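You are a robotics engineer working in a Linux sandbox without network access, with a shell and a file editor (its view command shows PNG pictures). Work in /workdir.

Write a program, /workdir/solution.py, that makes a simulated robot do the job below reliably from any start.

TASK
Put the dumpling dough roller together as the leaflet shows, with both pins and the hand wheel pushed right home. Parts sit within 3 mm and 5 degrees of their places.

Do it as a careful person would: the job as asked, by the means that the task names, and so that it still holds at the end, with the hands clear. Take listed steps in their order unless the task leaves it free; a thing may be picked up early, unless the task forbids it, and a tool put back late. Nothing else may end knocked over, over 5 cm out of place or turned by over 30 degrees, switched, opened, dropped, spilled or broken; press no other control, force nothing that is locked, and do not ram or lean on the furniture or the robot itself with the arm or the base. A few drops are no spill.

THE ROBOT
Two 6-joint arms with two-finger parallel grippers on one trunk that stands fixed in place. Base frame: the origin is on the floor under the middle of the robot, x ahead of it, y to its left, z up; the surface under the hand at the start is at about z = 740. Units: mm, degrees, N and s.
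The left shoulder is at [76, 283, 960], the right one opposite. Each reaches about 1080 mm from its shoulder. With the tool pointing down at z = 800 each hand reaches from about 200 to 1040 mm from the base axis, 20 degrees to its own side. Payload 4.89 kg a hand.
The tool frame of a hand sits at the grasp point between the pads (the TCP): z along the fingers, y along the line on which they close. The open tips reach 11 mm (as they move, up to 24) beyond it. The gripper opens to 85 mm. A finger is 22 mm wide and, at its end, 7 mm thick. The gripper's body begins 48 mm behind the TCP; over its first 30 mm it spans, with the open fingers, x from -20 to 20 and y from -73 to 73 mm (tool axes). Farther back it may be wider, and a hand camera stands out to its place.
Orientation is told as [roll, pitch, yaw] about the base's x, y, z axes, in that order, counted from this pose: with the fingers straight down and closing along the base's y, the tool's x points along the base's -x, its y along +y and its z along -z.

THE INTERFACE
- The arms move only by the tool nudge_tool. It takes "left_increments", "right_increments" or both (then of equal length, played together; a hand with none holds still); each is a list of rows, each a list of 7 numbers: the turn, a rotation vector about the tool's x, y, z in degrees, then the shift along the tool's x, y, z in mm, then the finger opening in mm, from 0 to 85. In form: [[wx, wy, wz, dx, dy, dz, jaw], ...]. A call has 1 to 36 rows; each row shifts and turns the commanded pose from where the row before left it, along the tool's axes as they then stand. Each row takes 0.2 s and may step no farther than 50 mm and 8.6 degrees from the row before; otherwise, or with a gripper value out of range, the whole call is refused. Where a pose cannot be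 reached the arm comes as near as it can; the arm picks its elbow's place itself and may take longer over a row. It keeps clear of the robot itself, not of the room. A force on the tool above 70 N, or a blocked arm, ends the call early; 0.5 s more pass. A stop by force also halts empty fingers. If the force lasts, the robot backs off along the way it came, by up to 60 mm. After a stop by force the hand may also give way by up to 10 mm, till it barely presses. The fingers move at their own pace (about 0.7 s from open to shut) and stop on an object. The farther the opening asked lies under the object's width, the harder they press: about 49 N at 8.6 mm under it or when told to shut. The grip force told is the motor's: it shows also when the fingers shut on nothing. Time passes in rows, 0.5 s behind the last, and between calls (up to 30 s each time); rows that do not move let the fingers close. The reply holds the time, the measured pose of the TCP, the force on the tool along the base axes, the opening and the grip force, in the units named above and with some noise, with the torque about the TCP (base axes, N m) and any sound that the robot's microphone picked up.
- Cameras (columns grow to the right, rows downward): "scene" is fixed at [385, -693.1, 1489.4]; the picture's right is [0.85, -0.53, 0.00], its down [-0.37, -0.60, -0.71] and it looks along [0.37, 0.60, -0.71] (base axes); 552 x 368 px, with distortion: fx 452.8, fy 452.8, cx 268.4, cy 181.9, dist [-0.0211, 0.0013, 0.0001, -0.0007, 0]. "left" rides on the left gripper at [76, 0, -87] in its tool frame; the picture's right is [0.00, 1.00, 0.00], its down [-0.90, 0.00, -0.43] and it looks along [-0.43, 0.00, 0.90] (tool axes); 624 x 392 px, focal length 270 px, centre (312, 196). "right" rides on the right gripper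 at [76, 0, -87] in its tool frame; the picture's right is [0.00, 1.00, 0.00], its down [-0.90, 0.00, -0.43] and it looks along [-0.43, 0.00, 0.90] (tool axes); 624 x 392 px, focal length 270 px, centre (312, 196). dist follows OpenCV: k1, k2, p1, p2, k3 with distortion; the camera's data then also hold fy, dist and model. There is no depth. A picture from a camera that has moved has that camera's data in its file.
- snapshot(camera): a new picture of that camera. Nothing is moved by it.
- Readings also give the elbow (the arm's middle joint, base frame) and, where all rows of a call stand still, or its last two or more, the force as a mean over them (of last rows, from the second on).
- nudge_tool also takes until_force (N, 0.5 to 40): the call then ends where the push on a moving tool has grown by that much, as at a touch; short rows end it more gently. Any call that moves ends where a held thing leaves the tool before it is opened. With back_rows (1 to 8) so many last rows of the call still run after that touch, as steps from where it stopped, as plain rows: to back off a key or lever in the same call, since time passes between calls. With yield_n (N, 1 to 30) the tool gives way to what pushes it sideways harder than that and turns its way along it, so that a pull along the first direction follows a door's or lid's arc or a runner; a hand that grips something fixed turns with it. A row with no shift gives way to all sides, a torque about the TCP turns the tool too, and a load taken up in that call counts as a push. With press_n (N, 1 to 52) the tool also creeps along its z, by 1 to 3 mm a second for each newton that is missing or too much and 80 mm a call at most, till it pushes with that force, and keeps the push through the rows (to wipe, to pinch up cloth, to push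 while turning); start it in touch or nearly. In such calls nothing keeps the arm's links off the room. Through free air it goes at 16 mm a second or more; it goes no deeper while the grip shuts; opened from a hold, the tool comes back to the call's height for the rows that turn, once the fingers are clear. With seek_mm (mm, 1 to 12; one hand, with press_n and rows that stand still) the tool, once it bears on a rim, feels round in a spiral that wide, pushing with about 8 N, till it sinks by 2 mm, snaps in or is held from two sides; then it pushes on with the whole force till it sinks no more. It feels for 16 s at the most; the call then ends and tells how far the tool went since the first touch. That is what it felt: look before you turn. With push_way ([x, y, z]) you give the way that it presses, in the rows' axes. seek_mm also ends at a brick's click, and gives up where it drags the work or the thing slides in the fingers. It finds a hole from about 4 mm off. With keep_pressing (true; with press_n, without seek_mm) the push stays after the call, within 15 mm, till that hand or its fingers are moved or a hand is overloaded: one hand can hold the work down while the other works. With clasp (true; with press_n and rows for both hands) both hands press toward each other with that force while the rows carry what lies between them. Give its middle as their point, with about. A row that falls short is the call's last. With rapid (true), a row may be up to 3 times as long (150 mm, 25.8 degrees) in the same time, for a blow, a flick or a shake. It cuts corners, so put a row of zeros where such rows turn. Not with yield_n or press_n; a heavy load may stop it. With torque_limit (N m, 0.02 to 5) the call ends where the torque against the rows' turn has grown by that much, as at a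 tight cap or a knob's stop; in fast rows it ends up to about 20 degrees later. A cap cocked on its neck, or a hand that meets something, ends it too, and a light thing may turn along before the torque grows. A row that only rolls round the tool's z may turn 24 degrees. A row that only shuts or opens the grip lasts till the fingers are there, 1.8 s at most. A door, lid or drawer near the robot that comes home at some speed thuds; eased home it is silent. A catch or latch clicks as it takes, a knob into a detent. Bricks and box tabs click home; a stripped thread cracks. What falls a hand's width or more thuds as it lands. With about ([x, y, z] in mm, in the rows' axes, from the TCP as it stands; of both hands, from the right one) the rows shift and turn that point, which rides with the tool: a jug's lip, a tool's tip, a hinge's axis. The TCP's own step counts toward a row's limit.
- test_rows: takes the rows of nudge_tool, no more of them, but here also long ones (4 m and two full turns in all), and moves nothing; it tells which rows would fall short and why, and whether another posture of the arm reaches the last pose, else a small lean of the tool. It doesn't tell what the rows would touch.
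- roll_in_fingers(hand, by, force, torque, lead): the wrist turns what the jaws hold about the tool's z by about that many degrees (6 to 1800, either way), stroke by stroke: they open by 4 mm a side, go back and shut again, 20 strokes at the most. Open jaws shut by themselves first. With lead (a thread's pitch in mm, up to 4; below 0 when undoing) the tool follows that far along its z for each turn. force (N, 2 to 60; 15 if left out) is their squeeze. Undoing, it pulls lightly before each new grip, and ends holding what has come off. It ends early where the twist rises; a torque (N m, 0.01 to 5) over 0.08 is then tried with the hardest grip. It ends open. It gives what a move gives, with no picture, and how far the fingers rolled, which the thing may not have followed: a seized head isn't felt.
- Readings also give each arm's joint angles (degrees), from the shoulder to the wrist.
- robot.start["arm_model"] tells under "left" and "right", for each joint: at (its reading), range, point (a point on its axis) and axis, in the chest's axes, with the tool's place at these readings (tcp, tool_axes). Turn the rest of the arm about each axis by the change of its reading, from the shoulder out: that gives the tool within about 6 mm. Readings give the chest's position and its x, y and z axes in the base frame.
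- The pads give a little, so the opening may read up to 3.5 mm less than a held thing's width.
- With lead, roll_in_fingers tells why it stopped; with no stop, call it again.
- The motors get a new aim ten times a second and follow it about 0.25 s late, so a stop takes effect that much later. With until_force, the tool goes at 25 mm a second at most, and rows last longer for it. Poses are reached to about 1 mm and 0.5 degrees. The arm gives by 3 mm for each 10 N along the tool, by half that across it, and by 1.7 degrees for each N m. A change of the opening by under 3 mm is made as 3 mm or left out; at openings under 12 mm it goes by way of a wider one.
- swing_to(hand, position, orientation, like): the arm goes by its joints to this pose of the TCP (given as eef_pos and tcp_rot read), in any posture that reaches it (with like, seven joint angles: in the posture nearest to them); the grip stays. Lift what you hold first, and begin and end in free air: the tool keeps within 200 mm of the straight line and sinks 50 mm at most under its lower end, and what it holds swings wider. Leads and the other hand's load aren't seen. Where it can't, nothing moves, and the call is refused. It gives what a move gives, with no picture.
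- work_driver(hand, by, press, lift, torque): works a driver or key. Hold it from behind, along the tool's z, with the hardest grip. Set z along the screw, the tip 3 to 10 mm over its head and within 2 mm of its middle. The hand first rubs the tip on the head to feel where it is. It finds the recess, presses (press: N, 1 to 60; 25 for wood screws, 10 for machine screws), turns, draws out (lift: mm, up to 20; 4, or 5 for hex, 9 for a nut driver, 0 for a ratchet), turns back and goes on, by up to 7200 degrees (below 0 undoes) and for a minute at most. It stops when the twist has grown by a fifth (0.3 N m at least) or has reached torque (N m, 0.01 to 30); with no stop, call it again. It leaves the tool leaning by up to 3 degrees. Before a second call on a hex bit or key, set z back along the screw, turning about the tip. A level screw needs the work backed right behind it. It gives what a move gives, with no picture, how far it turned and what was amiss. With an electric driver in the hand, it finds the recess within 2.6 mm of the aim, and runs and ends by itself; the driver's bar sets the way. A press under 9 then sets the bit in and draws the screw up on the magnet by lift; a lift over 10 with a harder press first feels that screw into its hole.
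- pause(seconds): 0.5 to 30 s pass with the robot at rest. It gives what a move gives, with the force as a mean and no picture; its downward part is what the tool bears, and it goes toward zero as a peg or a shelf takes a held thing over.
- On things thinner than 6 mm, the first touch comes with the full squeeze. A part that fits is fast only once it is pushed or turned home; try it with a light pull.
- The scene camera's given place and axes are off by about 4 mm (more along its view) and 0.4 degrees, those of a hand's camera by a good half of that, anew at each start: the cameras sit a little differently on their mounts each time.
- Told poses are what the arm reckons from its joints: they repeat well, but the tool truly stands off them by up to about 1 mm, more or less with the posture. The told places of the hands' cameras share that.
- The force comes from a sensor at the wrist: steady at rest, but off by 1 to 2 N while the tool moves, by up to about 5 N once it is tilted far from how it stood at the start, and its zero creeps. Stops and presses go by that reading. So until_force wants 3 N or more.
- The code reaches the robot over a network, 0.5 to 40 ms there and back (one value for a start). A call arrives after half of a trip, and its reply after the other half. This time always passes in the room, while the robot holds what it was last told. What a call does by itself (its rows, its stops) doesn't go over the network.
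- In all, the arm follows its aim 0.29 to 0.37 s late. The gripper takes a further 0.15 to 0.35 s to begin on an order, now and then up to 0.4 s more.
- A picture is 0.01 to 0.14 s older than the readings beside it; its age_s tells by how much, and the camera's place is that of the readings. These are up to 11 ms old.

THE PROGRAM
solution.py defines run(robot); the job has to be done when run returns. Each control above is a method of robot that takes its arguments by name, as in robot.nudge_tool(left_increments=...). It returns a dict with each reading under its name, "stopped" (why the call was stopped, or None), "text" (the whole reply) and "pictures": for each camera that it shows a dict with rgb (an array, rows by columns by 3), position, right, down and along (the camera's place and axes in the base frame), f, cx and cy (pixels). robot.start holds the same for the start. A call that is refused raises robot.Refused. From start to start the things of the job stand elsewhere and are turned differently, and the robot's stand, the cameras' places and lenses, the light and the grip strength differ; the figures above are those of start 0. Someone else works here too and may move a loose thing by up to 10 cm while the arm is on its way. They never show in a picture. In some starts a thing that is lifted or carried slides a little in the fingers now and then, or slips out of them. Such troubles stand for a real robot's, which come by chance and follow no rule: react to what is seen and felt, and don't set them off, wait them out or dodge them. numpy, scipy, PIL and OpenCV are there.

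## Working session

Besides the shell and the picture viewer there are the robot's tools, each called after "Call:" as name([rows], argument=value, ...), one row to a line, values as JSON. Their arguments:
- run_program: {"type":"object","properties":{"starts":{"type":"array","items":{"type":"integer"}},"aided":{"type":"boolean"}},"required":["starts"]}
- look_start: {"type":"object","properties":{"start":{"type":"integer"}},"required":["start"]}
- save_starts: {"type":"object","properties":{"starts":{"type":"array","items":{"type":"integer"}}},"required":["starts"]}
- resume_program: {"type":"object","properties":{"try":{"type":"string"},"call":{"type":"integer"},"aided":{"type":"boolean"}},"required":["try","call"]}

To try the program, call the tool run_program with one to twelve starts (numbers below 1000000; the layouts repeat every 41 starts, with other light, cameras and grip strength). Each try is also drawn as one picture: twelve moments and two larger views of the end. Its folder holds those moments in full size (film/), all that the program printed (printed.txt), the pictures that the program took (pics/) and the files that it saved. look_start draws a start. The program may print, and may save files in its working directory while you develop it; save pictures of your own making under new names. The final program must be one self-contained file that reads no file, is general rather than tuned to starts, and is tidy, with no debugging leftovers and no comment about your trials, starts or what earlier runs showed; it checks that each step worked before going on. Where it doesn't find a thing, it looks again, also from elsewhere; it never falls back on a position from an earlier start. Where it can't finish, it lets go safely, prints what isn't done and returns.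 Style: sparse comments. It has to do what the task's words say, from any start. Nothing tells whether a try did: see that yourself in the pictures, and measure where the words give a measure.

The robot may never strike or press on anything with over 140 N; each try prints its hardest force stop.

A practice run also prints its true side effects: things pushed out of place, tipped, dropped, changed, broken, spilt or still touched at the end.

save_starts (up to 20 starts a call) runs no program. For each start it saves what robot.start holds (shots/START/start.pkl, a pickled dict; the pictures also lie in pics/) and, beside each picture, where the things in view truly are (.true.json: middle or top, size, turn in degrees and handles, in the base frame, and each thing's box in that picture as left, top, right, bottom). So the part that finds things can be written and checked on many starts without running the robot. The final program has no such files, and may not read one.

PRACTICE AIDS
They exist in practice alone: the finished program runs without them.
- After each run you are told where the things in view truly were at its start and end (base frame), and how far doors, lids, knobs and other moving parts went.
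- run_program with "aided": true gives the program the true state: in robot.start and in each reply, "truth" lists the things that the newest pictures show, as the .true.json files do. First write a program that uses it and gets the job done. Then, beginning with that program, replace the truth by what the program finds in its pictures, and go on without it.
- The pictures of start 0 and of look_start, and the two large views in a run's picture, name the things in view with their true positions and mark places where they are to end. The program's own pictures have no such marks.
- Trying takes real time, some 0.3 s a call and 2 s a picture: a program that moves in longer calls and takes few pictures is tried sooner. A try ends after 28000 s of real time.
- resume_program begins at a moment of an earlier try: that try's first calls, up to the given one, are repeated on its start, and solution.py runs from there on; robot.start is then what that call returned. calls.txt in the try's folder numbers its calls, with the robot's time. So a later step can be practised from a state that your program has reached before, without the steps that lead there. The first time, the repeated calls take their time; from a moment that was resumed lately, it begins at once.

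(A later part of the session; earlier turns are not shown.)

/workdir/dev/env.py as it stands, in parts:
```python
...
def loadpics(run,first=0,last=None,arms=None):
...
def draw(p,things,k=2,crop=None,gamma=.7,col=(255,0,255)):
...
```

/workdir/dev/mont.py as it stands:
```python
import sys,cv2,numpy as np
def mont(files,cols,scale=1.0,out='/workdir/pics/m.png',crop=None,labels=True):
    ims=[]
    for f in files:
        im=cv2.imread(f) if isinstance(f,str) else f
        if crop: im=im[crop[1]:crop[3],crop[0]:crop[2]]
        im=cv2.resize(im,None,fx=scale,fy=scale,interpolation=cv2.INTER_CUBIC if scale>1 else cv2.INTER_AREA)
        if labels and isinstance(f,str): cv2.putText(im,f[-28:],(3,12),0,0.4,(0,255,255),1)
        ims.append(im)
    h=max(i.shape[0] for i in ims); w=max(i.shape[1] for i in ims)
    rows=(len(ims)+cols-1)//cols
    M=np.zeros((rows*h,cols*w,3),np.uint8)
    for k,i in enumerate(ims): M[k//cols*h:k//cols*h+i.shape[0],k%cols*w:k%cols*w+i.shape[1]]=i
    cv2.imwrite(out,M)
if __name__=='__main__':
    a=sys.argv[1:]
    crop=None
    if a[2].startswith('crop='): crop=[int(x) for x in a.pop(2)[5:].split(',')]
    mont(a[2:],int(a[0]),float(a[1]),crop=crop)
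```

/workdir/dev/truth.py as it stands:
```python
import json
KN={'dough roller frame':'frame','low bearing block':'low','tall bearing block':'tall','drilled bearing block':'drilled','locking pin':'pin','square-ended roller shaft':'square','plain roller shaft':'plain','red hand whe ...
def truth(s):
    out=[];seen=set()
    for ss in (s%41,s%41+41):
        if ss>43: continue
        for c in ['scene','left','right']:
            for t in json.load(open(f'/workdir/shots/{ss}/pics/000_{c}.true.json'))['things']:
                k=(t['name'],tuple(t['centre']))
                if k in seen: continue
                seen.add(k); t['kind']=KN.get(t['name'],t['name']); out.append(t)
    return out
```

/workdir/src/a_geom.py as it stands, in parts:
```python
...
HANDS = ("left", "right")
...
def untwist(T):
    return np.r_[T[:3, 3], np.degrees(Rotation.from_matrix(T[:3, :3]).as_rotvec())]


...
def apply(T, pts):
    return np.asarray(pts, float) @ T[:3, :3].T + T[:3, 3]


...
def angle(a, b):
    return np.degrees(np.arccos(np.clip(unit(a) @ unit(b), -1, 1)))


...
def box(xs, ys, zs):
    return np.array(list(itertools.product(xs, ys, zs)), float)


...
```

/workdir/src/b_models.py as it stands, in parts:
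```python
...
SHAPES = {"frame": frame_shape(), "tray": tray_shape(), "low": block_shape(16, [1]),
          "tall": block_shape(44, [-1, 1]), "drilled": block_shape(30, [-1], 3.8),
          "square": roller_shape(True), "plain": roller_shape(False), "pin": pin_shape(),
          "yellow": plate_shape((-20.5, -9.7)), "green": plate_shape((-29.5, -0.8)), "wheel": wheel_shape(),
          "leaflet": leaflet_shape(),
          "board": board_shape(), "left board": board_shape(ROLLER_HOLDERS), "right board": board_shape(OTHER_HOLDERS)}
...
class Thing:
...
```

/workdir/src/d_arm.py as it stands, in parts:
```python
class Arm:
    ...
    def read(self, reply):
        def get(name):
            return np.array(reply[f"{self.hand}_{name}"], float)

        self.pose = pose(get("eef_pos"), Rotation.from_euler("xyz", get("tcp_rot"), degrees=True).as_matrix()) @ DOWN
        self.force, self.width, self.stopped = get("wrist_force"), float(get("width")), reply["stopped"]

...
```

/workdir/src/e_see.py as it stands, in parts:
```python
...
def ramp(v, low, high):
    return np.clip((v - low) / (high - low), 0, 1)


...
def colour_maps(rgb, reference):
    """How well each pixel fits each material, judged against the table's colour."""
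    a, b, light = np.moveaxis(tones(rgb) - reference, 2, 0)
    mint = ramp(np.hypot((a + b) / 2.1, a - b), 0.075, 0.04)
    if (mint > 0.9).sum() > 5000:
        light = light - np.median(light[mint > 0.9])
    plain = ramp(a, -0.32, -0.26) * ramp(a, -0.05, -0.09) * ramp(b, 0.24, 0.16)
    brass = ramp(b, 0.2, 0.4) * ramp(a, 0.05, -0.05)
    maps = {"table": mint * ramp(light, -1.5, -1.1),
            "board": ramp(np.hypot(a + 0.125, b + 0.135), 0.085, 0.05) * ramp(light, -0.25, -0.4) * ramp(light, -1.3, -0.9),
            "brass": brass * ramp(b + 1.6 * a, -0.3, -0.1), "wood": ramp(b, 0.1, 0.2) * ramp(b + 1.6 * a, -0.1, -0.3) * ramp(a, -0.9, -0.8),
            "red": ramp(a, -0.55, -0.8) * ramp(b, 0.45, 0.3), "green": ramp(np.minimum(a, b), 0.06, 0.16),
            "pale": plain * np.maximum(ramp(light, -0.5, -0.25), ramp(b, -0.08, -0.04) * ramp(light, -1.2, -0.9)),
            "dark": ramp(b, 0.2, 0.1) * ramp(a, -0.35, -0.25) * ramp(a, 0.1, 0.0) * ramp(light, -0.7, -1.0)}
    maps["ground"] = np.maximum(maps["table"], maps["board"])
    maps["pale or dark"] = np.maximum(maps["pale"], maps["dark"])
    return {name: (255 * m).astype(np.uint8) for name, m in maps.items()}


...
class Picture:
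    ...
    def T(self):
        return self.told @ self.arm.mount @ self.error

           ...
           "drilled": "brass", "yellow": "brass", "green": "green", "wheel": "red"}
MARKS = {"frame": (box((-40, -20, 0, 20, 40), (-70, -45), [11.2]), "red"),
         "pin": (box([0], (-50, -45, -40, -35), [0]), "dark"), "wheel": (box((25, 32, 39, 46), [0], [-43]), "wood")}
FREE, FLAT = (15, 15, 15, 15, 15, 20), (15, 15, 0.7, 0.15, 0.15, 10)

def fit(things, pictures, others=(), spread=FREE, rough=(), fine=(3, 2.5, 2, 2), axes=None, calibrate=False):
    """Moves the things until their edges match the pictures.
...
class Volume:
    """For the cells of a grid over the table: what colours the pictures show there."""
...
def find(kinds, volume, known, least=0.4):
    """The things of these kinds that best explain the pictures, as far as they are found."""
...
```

View /workdir/pics/m.png

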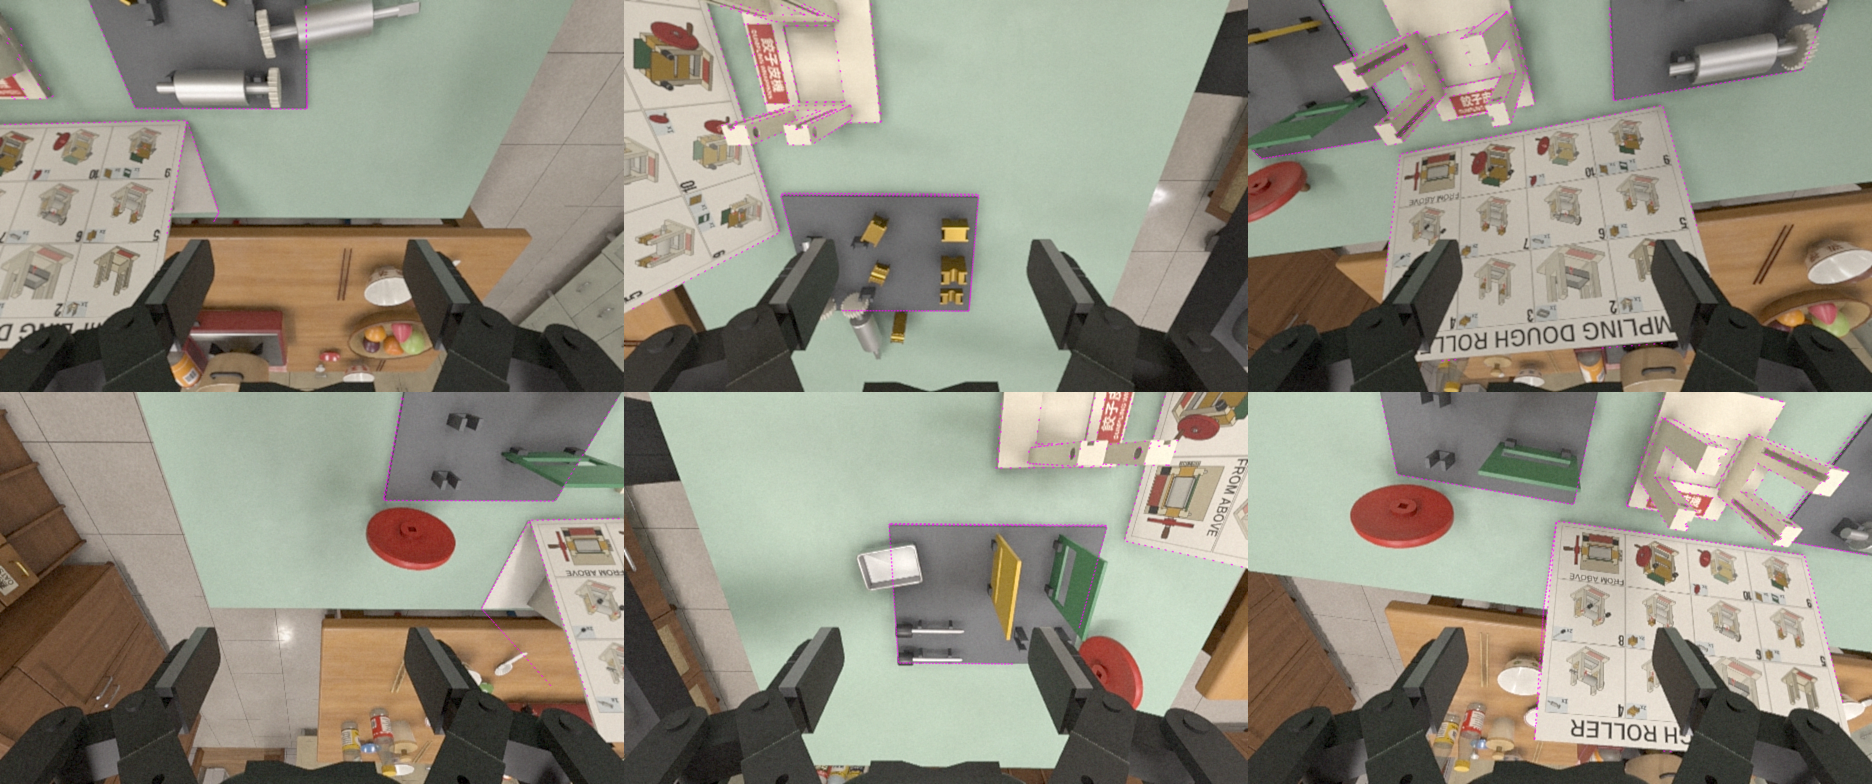

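```bash
cd /workdir; python3 - <<'E'
s=open('/workdir/src/e_see.py').read()
s=s.replace('''"red": ramp(a, -0.55, -0.8) * ramp(b, 0.45, 0.3)''','''"red": ramp(a + b, -0.4, -0.65) * ramp(b, 0.45, 0.3)''')
s=s.replace("(15, 15, 0.7, 0.15, 0.15, 10)","(15, 15, 0.05, 0.01, 0.01, 10)")
s=s.replace('''box((-40, -20, 0, 20, 40), (-70, -45), [11.2])''','''box((-41, 41), (-68, -62, -56, -50, -46), [11.2])''')
open('/workdir/src/e_see.py','w').write(s)
E
cat > dev/surv.py <<'E'
exec(open('/workdir/dev/env.py').read())
def compare(s,things):
    out=[]
    for t in things:
        c=[u for u in truth(s) if u['kind']==t.kind]
        if not c or t.kind=='board': continue
        m=apply(t.T,SHAPES[t.kind].middle if t.kind!='wheel' else (20.5,0,0)); u=min(c,key=lambda u:np.linalg.norm(m-u['centre'])); e=m-u['centre']
        tilt=angle(t.T[:3,2],Z); bad=np.linalg.norm(e)>3
        out.append(f"{'!!' if bad else ''}{t.kind} {t.score:.2f}"+(f"/{t.rivals[0][1]} {t.rivals[0][0]}" if t.rivals and t.rivals[0][0]>t.score-.12 else '')+(f" {e.round(1)} tilt {tilt:.0f}/{u['tilt']}" if bad else f" e{np.linalg.norm(e):.1f}"))
    return '; '.join(out)
for s in map(int,sys.argv[1:]):
    t0=time.time()
    arms,P=loadpics(f'012_start{s}'); P=P[1:9]+P[10:]
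    V=Volume(P); known=[]
    for kinds in (['leaflet'],['frame'],['board','board']): known+=find(kinds,V,known)
    fit(known,P,[],FLAT,(),(5,4,3,2.5,2,2),calibrate=True)
    V=Volume(P,known,V.top); parts=[]
    for kinds in (['wheel','green','yellow'],['low','low','tall','tall','drilled','drilled'],['square','plain','tray'],['pin','pin']):
        f=find(kinds,V,known+parts); parts+=f
        if len(f)<len(kinds): print('MISSING',kinds,[t.kind for t in f])
    fit(known+parts,P,[],[FLAT]*4+[(3,3,3,3,3,3)]*len(parts),(),(2.5,2,2,2),calibrate=True)
    print(s,f'{time.time()-t0:.0f}s',[untwist(arms[h].mount).round(2).tolist() for h in HANDS],'leaflet',untwist(known[0].T)[[0,1,5]])
    print('  ',compare(s,known+parts))
    pickle.dump(([(t.kind,t.T) for t in known+parts],{h:a.mount for h,a in arms.items()},[p.error for p in P],V.top),open(f'/workdir/dev/world{s}.pkl','wb'))
E
(python3 dev/surv.py 0 1 2 9 > /tmp/a.txt 2>&1 &  python3 dev/surv.py 12 13 21 35 > /tmp/b.txt 2>&1; wait); cat /tmp/a.txt /tmp/b.txt
```

```text
MISSING ['low', 'low', 'tall', 'tall', 'drilled', 'drilled'] ['low', 'low', 'drilled', 'drilled', 'tall']
MISSING ['pin', 'pin'] ['pin']
0 34s [[0.25, 0.82, -2.61, -0.02, -0.08, -0.18], [-0.2, 3.58, -1.05, -0.04, 0.07, -0.13]] leaflet [983.5   49.21 -90.77]
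   frame 0.75 e0.9; yellow 0.92 e1.7; green 0.89 e1.5; !!wheel 0.71/wheel 0.69 [15.1 -5.9 33.5] tilt 95/114; !!low 0.81/drilled 0.8 [  -1.  -150.8   13.6] tilt 177/0; !!low 0.79/drilled 0.77 [  95.5 -226.    13.8] tilt 179/16; !!drilled 0.73/drilled 0.72 [-1.5 75.  14.2] tilt 1/0; !!drilled 0.71/tall 0.67 [-17.4  69.7  13.7] tilt 4/0; !!tall 0.45/tall 0.45 [-1.5 74.3 -5.7] tilt 93/0; square 0.77/plain 0.73 e0.8; plain 0.67 e1.7; !!tray 0.43 [-0.1 -8.8 -0.4] tilt 11/0; !!pin 0.44 [278.7 715.4  12.3] tilt 9/0
MISSING ['square', 'plain', 'tray'] ['square', 'plain']
1 31s [[1.31, -0.45, -0.84, 0.06, -0.02, 0.05], [-2.18, 2.69, -0.41, -0.0, 0.12, 0.29]] leaflet [924.69  45.17 -90.52]
   frame 0.78 e0.8; yellow 0.93 e0.9; green 0.87 e1.4; !!wheel 0.62/wheel 0.61 [11.7 -3.9 29.1] tilt 103/114; drilled 0.86 e0.9; low 0.80/low 0.77 e1.4; low 0.77/low 0.76 e1.1; !!drilled 0.75/tall 0.74 [-0.8 74.5 14.4] tilt 0/0; tall 0.75/tall 0.69 e1.2; !!tall 0.49/tall 0.45 [ 161.  -133.2   -6.6] tilt 4/0; square 0.79/plain 0.75 e1.1; plain 0.70 e1.2; !!pin 0.45 [295.9 620.3  -6. ] tilt 6/0; !!pin 0.42 [ 466.1 -244.3   -4.1] tilt 6/6
MISSING ['pin', 'pin'] ['pin']
2 32s [[0.64, 0.2, -0.45, -0.07, 0.41, -0.12], [0.27, 2.08, -3.03, 0.06, -0.25, -0.21]] leaflet [1024.99   76.71  -88.39]
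   frame 0.65/frame 0.57 e1.7; yellow 0.89 e1.6; green 0.89 e1.8; !!wheel 0.72 [-36.2  -1.1   7.3] tilt 11/11; drilled 0.80/low 0.8 e1.1; !!low 0.77/drilled 0.74 [ -1.4 -96.1  13.2] tilt 178/0; !!drilled 0.77/tall 0.75 [ 1.1 75.3 13.5] tilt 0/0; low 0.76/low 0.74 e1.4; tall 0.70/tall 0.59 e1.6; !!tall 0.47/tall 0.41 [  30.5 -122.8   -5.8] tilt 90/11; square 0.74/plain 0.73 e1.5; plain 0.73 e1.6; !!tray 0.55/tray 0.5 [0.1 4.  2. ] tilt 14/0; !!pin 0.52 [187.7 703.7   2.3] tilt 5/0
MISSING ['low', 'low', 'tall', 'tall', 'drilled', 'drilled'] ['drilled', 'low', 'low', 'drilled', 'tall']
MISSING ['pin', 'pin'] []
9 31s [[-0.02, -0.02, 0.4, 0.02, 0.02, 0.09], [2.74, -0.13, 2.59, -0.21, -0.09, 0.18]] leaflet [1029.     92.72  -89.12]
   frame 0.76 e1.2; yellow 0.90 e1.6; green 0.85 e1.7; wheel 0.79/wheel 0.77 e2.9; drilled 0.84/low 0.8 e1.3; !!low 0.82/drilled 0.81 [-102.   -60.    12.8] tilt 179/0; low 0.82/low 0.76 e1.6; !!drilled 0.80/tall 0.76 [ 1.  76.1 13. ] tilt 2/0; tall 0.71/tall 0.6 e1.5; square 0.83/plain 0.8 e1.4; tray 0.67 e2.8; plain 0.65 e2.4
12 33s [[-0.93, 2.06, -1.72, 0.19, -0.12, 0.08], [-0.72, 1.28, 1.41, -0.28, 0.23, -0.29]] leaflet [ 930.61 -112.61  -85.99]
   frame 0.73 e0.4; yellow 0.94 e1.2; wheel 0.82/wheel 0.72 e0.8; green 0.83 e1.1; low 0.82/low 0.77 e1.7; drilled 0.81/low 0.8 e1.0; drilled 0.81/low 0.78 e0.9; low 0.78/low 0.75 e1.6; tall 0.75/tall 0.64 e1.2; tall 0.74 e1.1; square 0.75/plain 0.73 e1.1; plain 0.74 e1.1; tray 0.74 e1.3; !!pin 0.69 [211.9 663.1  -2.9] tilt 6/0; !!pin 0.57 [279.2 125.6 -11.9] tilt 5/0
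13 31s [[-1.08, -0.11, -4.44, 0.15, -0.08, -0.03], [-1.34, -1.37, -8.55, -0.03, 0.02, -0.04]] leaflet [1130.31  -51.39  -90.72]
   frame 0.57/frame 0.49 e0.9; green 0.91 e1.6; yellow 0.90 e1.0; wheel 0.83 e1.5; drilled 0.85 e1.2; low 0.81/low 0.77 e0.8; drilled 0.80/low 0.78 e1.0; low 0.78/low 0.75 e1.1; tall 0.77 e0.4; tall 0.75 e1.0; square 0.74/plain 0.71 e0.3; !!plain 0.58/plain 0.47 [-12.1  -2.2   0.1] tilt 15/0; !!tray 0.56 [ 1.2 -7.3  2.7] tilt 14/7; !!pin 0.81 [224.  843.5  -5.9] tilt 5/0; !!pin 0.49/pin 0.4 [255.7 606.1  -6.1] tilt 6/0
MISSING ['pin', 'pin'] []
21 34s [[0.49, 0.69, -0.79, 0.09, -0.3, 0.22], [-1.55, 2.31, 2.62, -0.03, -0.16, -0.05]] leaflet [1031.15  -33.58  -90.09]
   frame 0.67 e0.6; yellow 0.91 e0.6; green 0.91 e0.8; !!wheel 0.78 [ 33.8 -18.8   1. ] tilt 10/0; drilled 0.88 e0.9; low 0.85/low 0.8 e0.2; drilled 0.85/low 0.74 e0.6; low 0.80/low 0.77 e0.6; tall 0.78 e0.5; tall 0.76/tall 0.66 e0.7; square 0.80/plain 0.76 e0.7; !!plain 0.51 [10.1  6.8 -0.4] tilt 1/0; !!tray 0.47/tray 0.42 [-0.2  4.   1.5] tilt 4/0
35 29s [[0.5, -0.63, -1.0, -0.2, 0.26, -0.03], [0.67, -1.38, 0.81, -0.13, 0.19, -0.18]] leaflet [1113.57 -222.92  -82.  ]
   frame 0.78 e1.2; yellow 0.91 e1.8; green 0.91 e1.9; wheel 0.81 e1.2; low 0.84/low 0.79 e1.7; tall 0.82 e1.8; drilled 0.81/low 0.8 e1.2; drilled 0.79/low 0.69 e1.1; low 0.79/low 0.73 e1.6; tall 0.75 e1.7; tray 0.74 e1.0; plain 0.70 e1.2; square 0.70 e1.7; !!pin 0.76 [264.9 640.4   3.1] tilt 8/0; !!pin 0.47 [288.9 678.5  12.7] tilt 14/0
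```

```bash
cd /workdir; cat > /tmp/t.py <<'E'
exec(open('/workdir/dev/env.py').read())
def world(s):
    arms,P=loadpics(f'012_start{s}'); P=P[1:9]+P[10:]
    th,m,er,top=pickle.load(open(f'/workdir/dev/world{s}.pkl','rb'))
    for h in HANDS: arms[h].mount=m[h]
    for p,e in zip(P,er): p.error=e
    return arms,P,[Thing(*t) for t in th],top
E
cat /tmp/t.py | tail -6 >> dev/env.py; cat > /tmp/t.py <<'E'
exec(open('/workdir/dev/env.py').read())
print([(s,[pickle.load(open(f'shots/{s}/start.pkl','rb'))['pictures'][h]['f'] for h in HANDS]) for s in (0,1,2,9,12,13,21,35)])
arms,P,T,top=world(13)
for t in T[:4]: print(t.kind,untwist(t.T))
print(np.array([untwist(p.error) for p in P]))
mont([draw(P[j],T,2,(112,0,512,260)) for j in (5,11,12,13,14,9)],3,.8)
E
python3 /tmp/t.py
```

```text
[(0, [270.5, 270.5]), (1, [270.5, 270.5]), (2, [270.5, 270.5]), (9, [270.5, 270.5]), (12, [270.5, 270.5]), (13, [270.5, 270.5]), (21, [270.5, 270.5]), (35, [270.5, 270.5])]
leaflet [1130.31  -51.39  740.03    0.      0.    -90.72]
frame [896.8  -83.23 740.04  -0.     0.   116.3 ]
board [851.19 232.31 739.93   0.01   0.01  89.75]
board [ 845.06 -341.    739.96   -0.      0.     90.09]
[[ 0.02 -0.29 -0.12  0.    0.01  0.  ]
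 [-0.34 -0.61  0.03  0.07 -0.03 -0.  ]
 [ 0.58  0.33  0.14 -0.02  0.06 -0.01]
 [-0.25  0.32 -0.23 -0.02 -0.05 -0.04]
 [-0.35  0.4  -0.01 -0.05 -0.05 -0.04]
 [ 0.25  0.37  0.33 -0.03  0.01  0.04]
 [-0.07 -0.26 -0.14  0.05  0.01  0.01]
 [ 0.13 -0.25 -0.07  0.    0.03  0.04]
 [-0.02 -0.29 -0.11  0.02 -0.01  0.01]
 [ 0.25 -0.33 -0.51  0.04  0.01  0.02]
 [-0.3   0.33  0.14 -0.03 -0.03  0.06]
 [ 0.12  0.71  0.42 -0.06  0.01  0.  ]
 [ 0.02 -0.04  0.32  0.01 -0.01 -0.03]
 [-0.13  0.34  0.3  -0.04  0.01 -0.06]
 [ 0.23 -0.23 -0.21  0.02  0.01 -0.03]
 [-0.18 -0.53 -0.5   0.04  0.01  0.03]]
```

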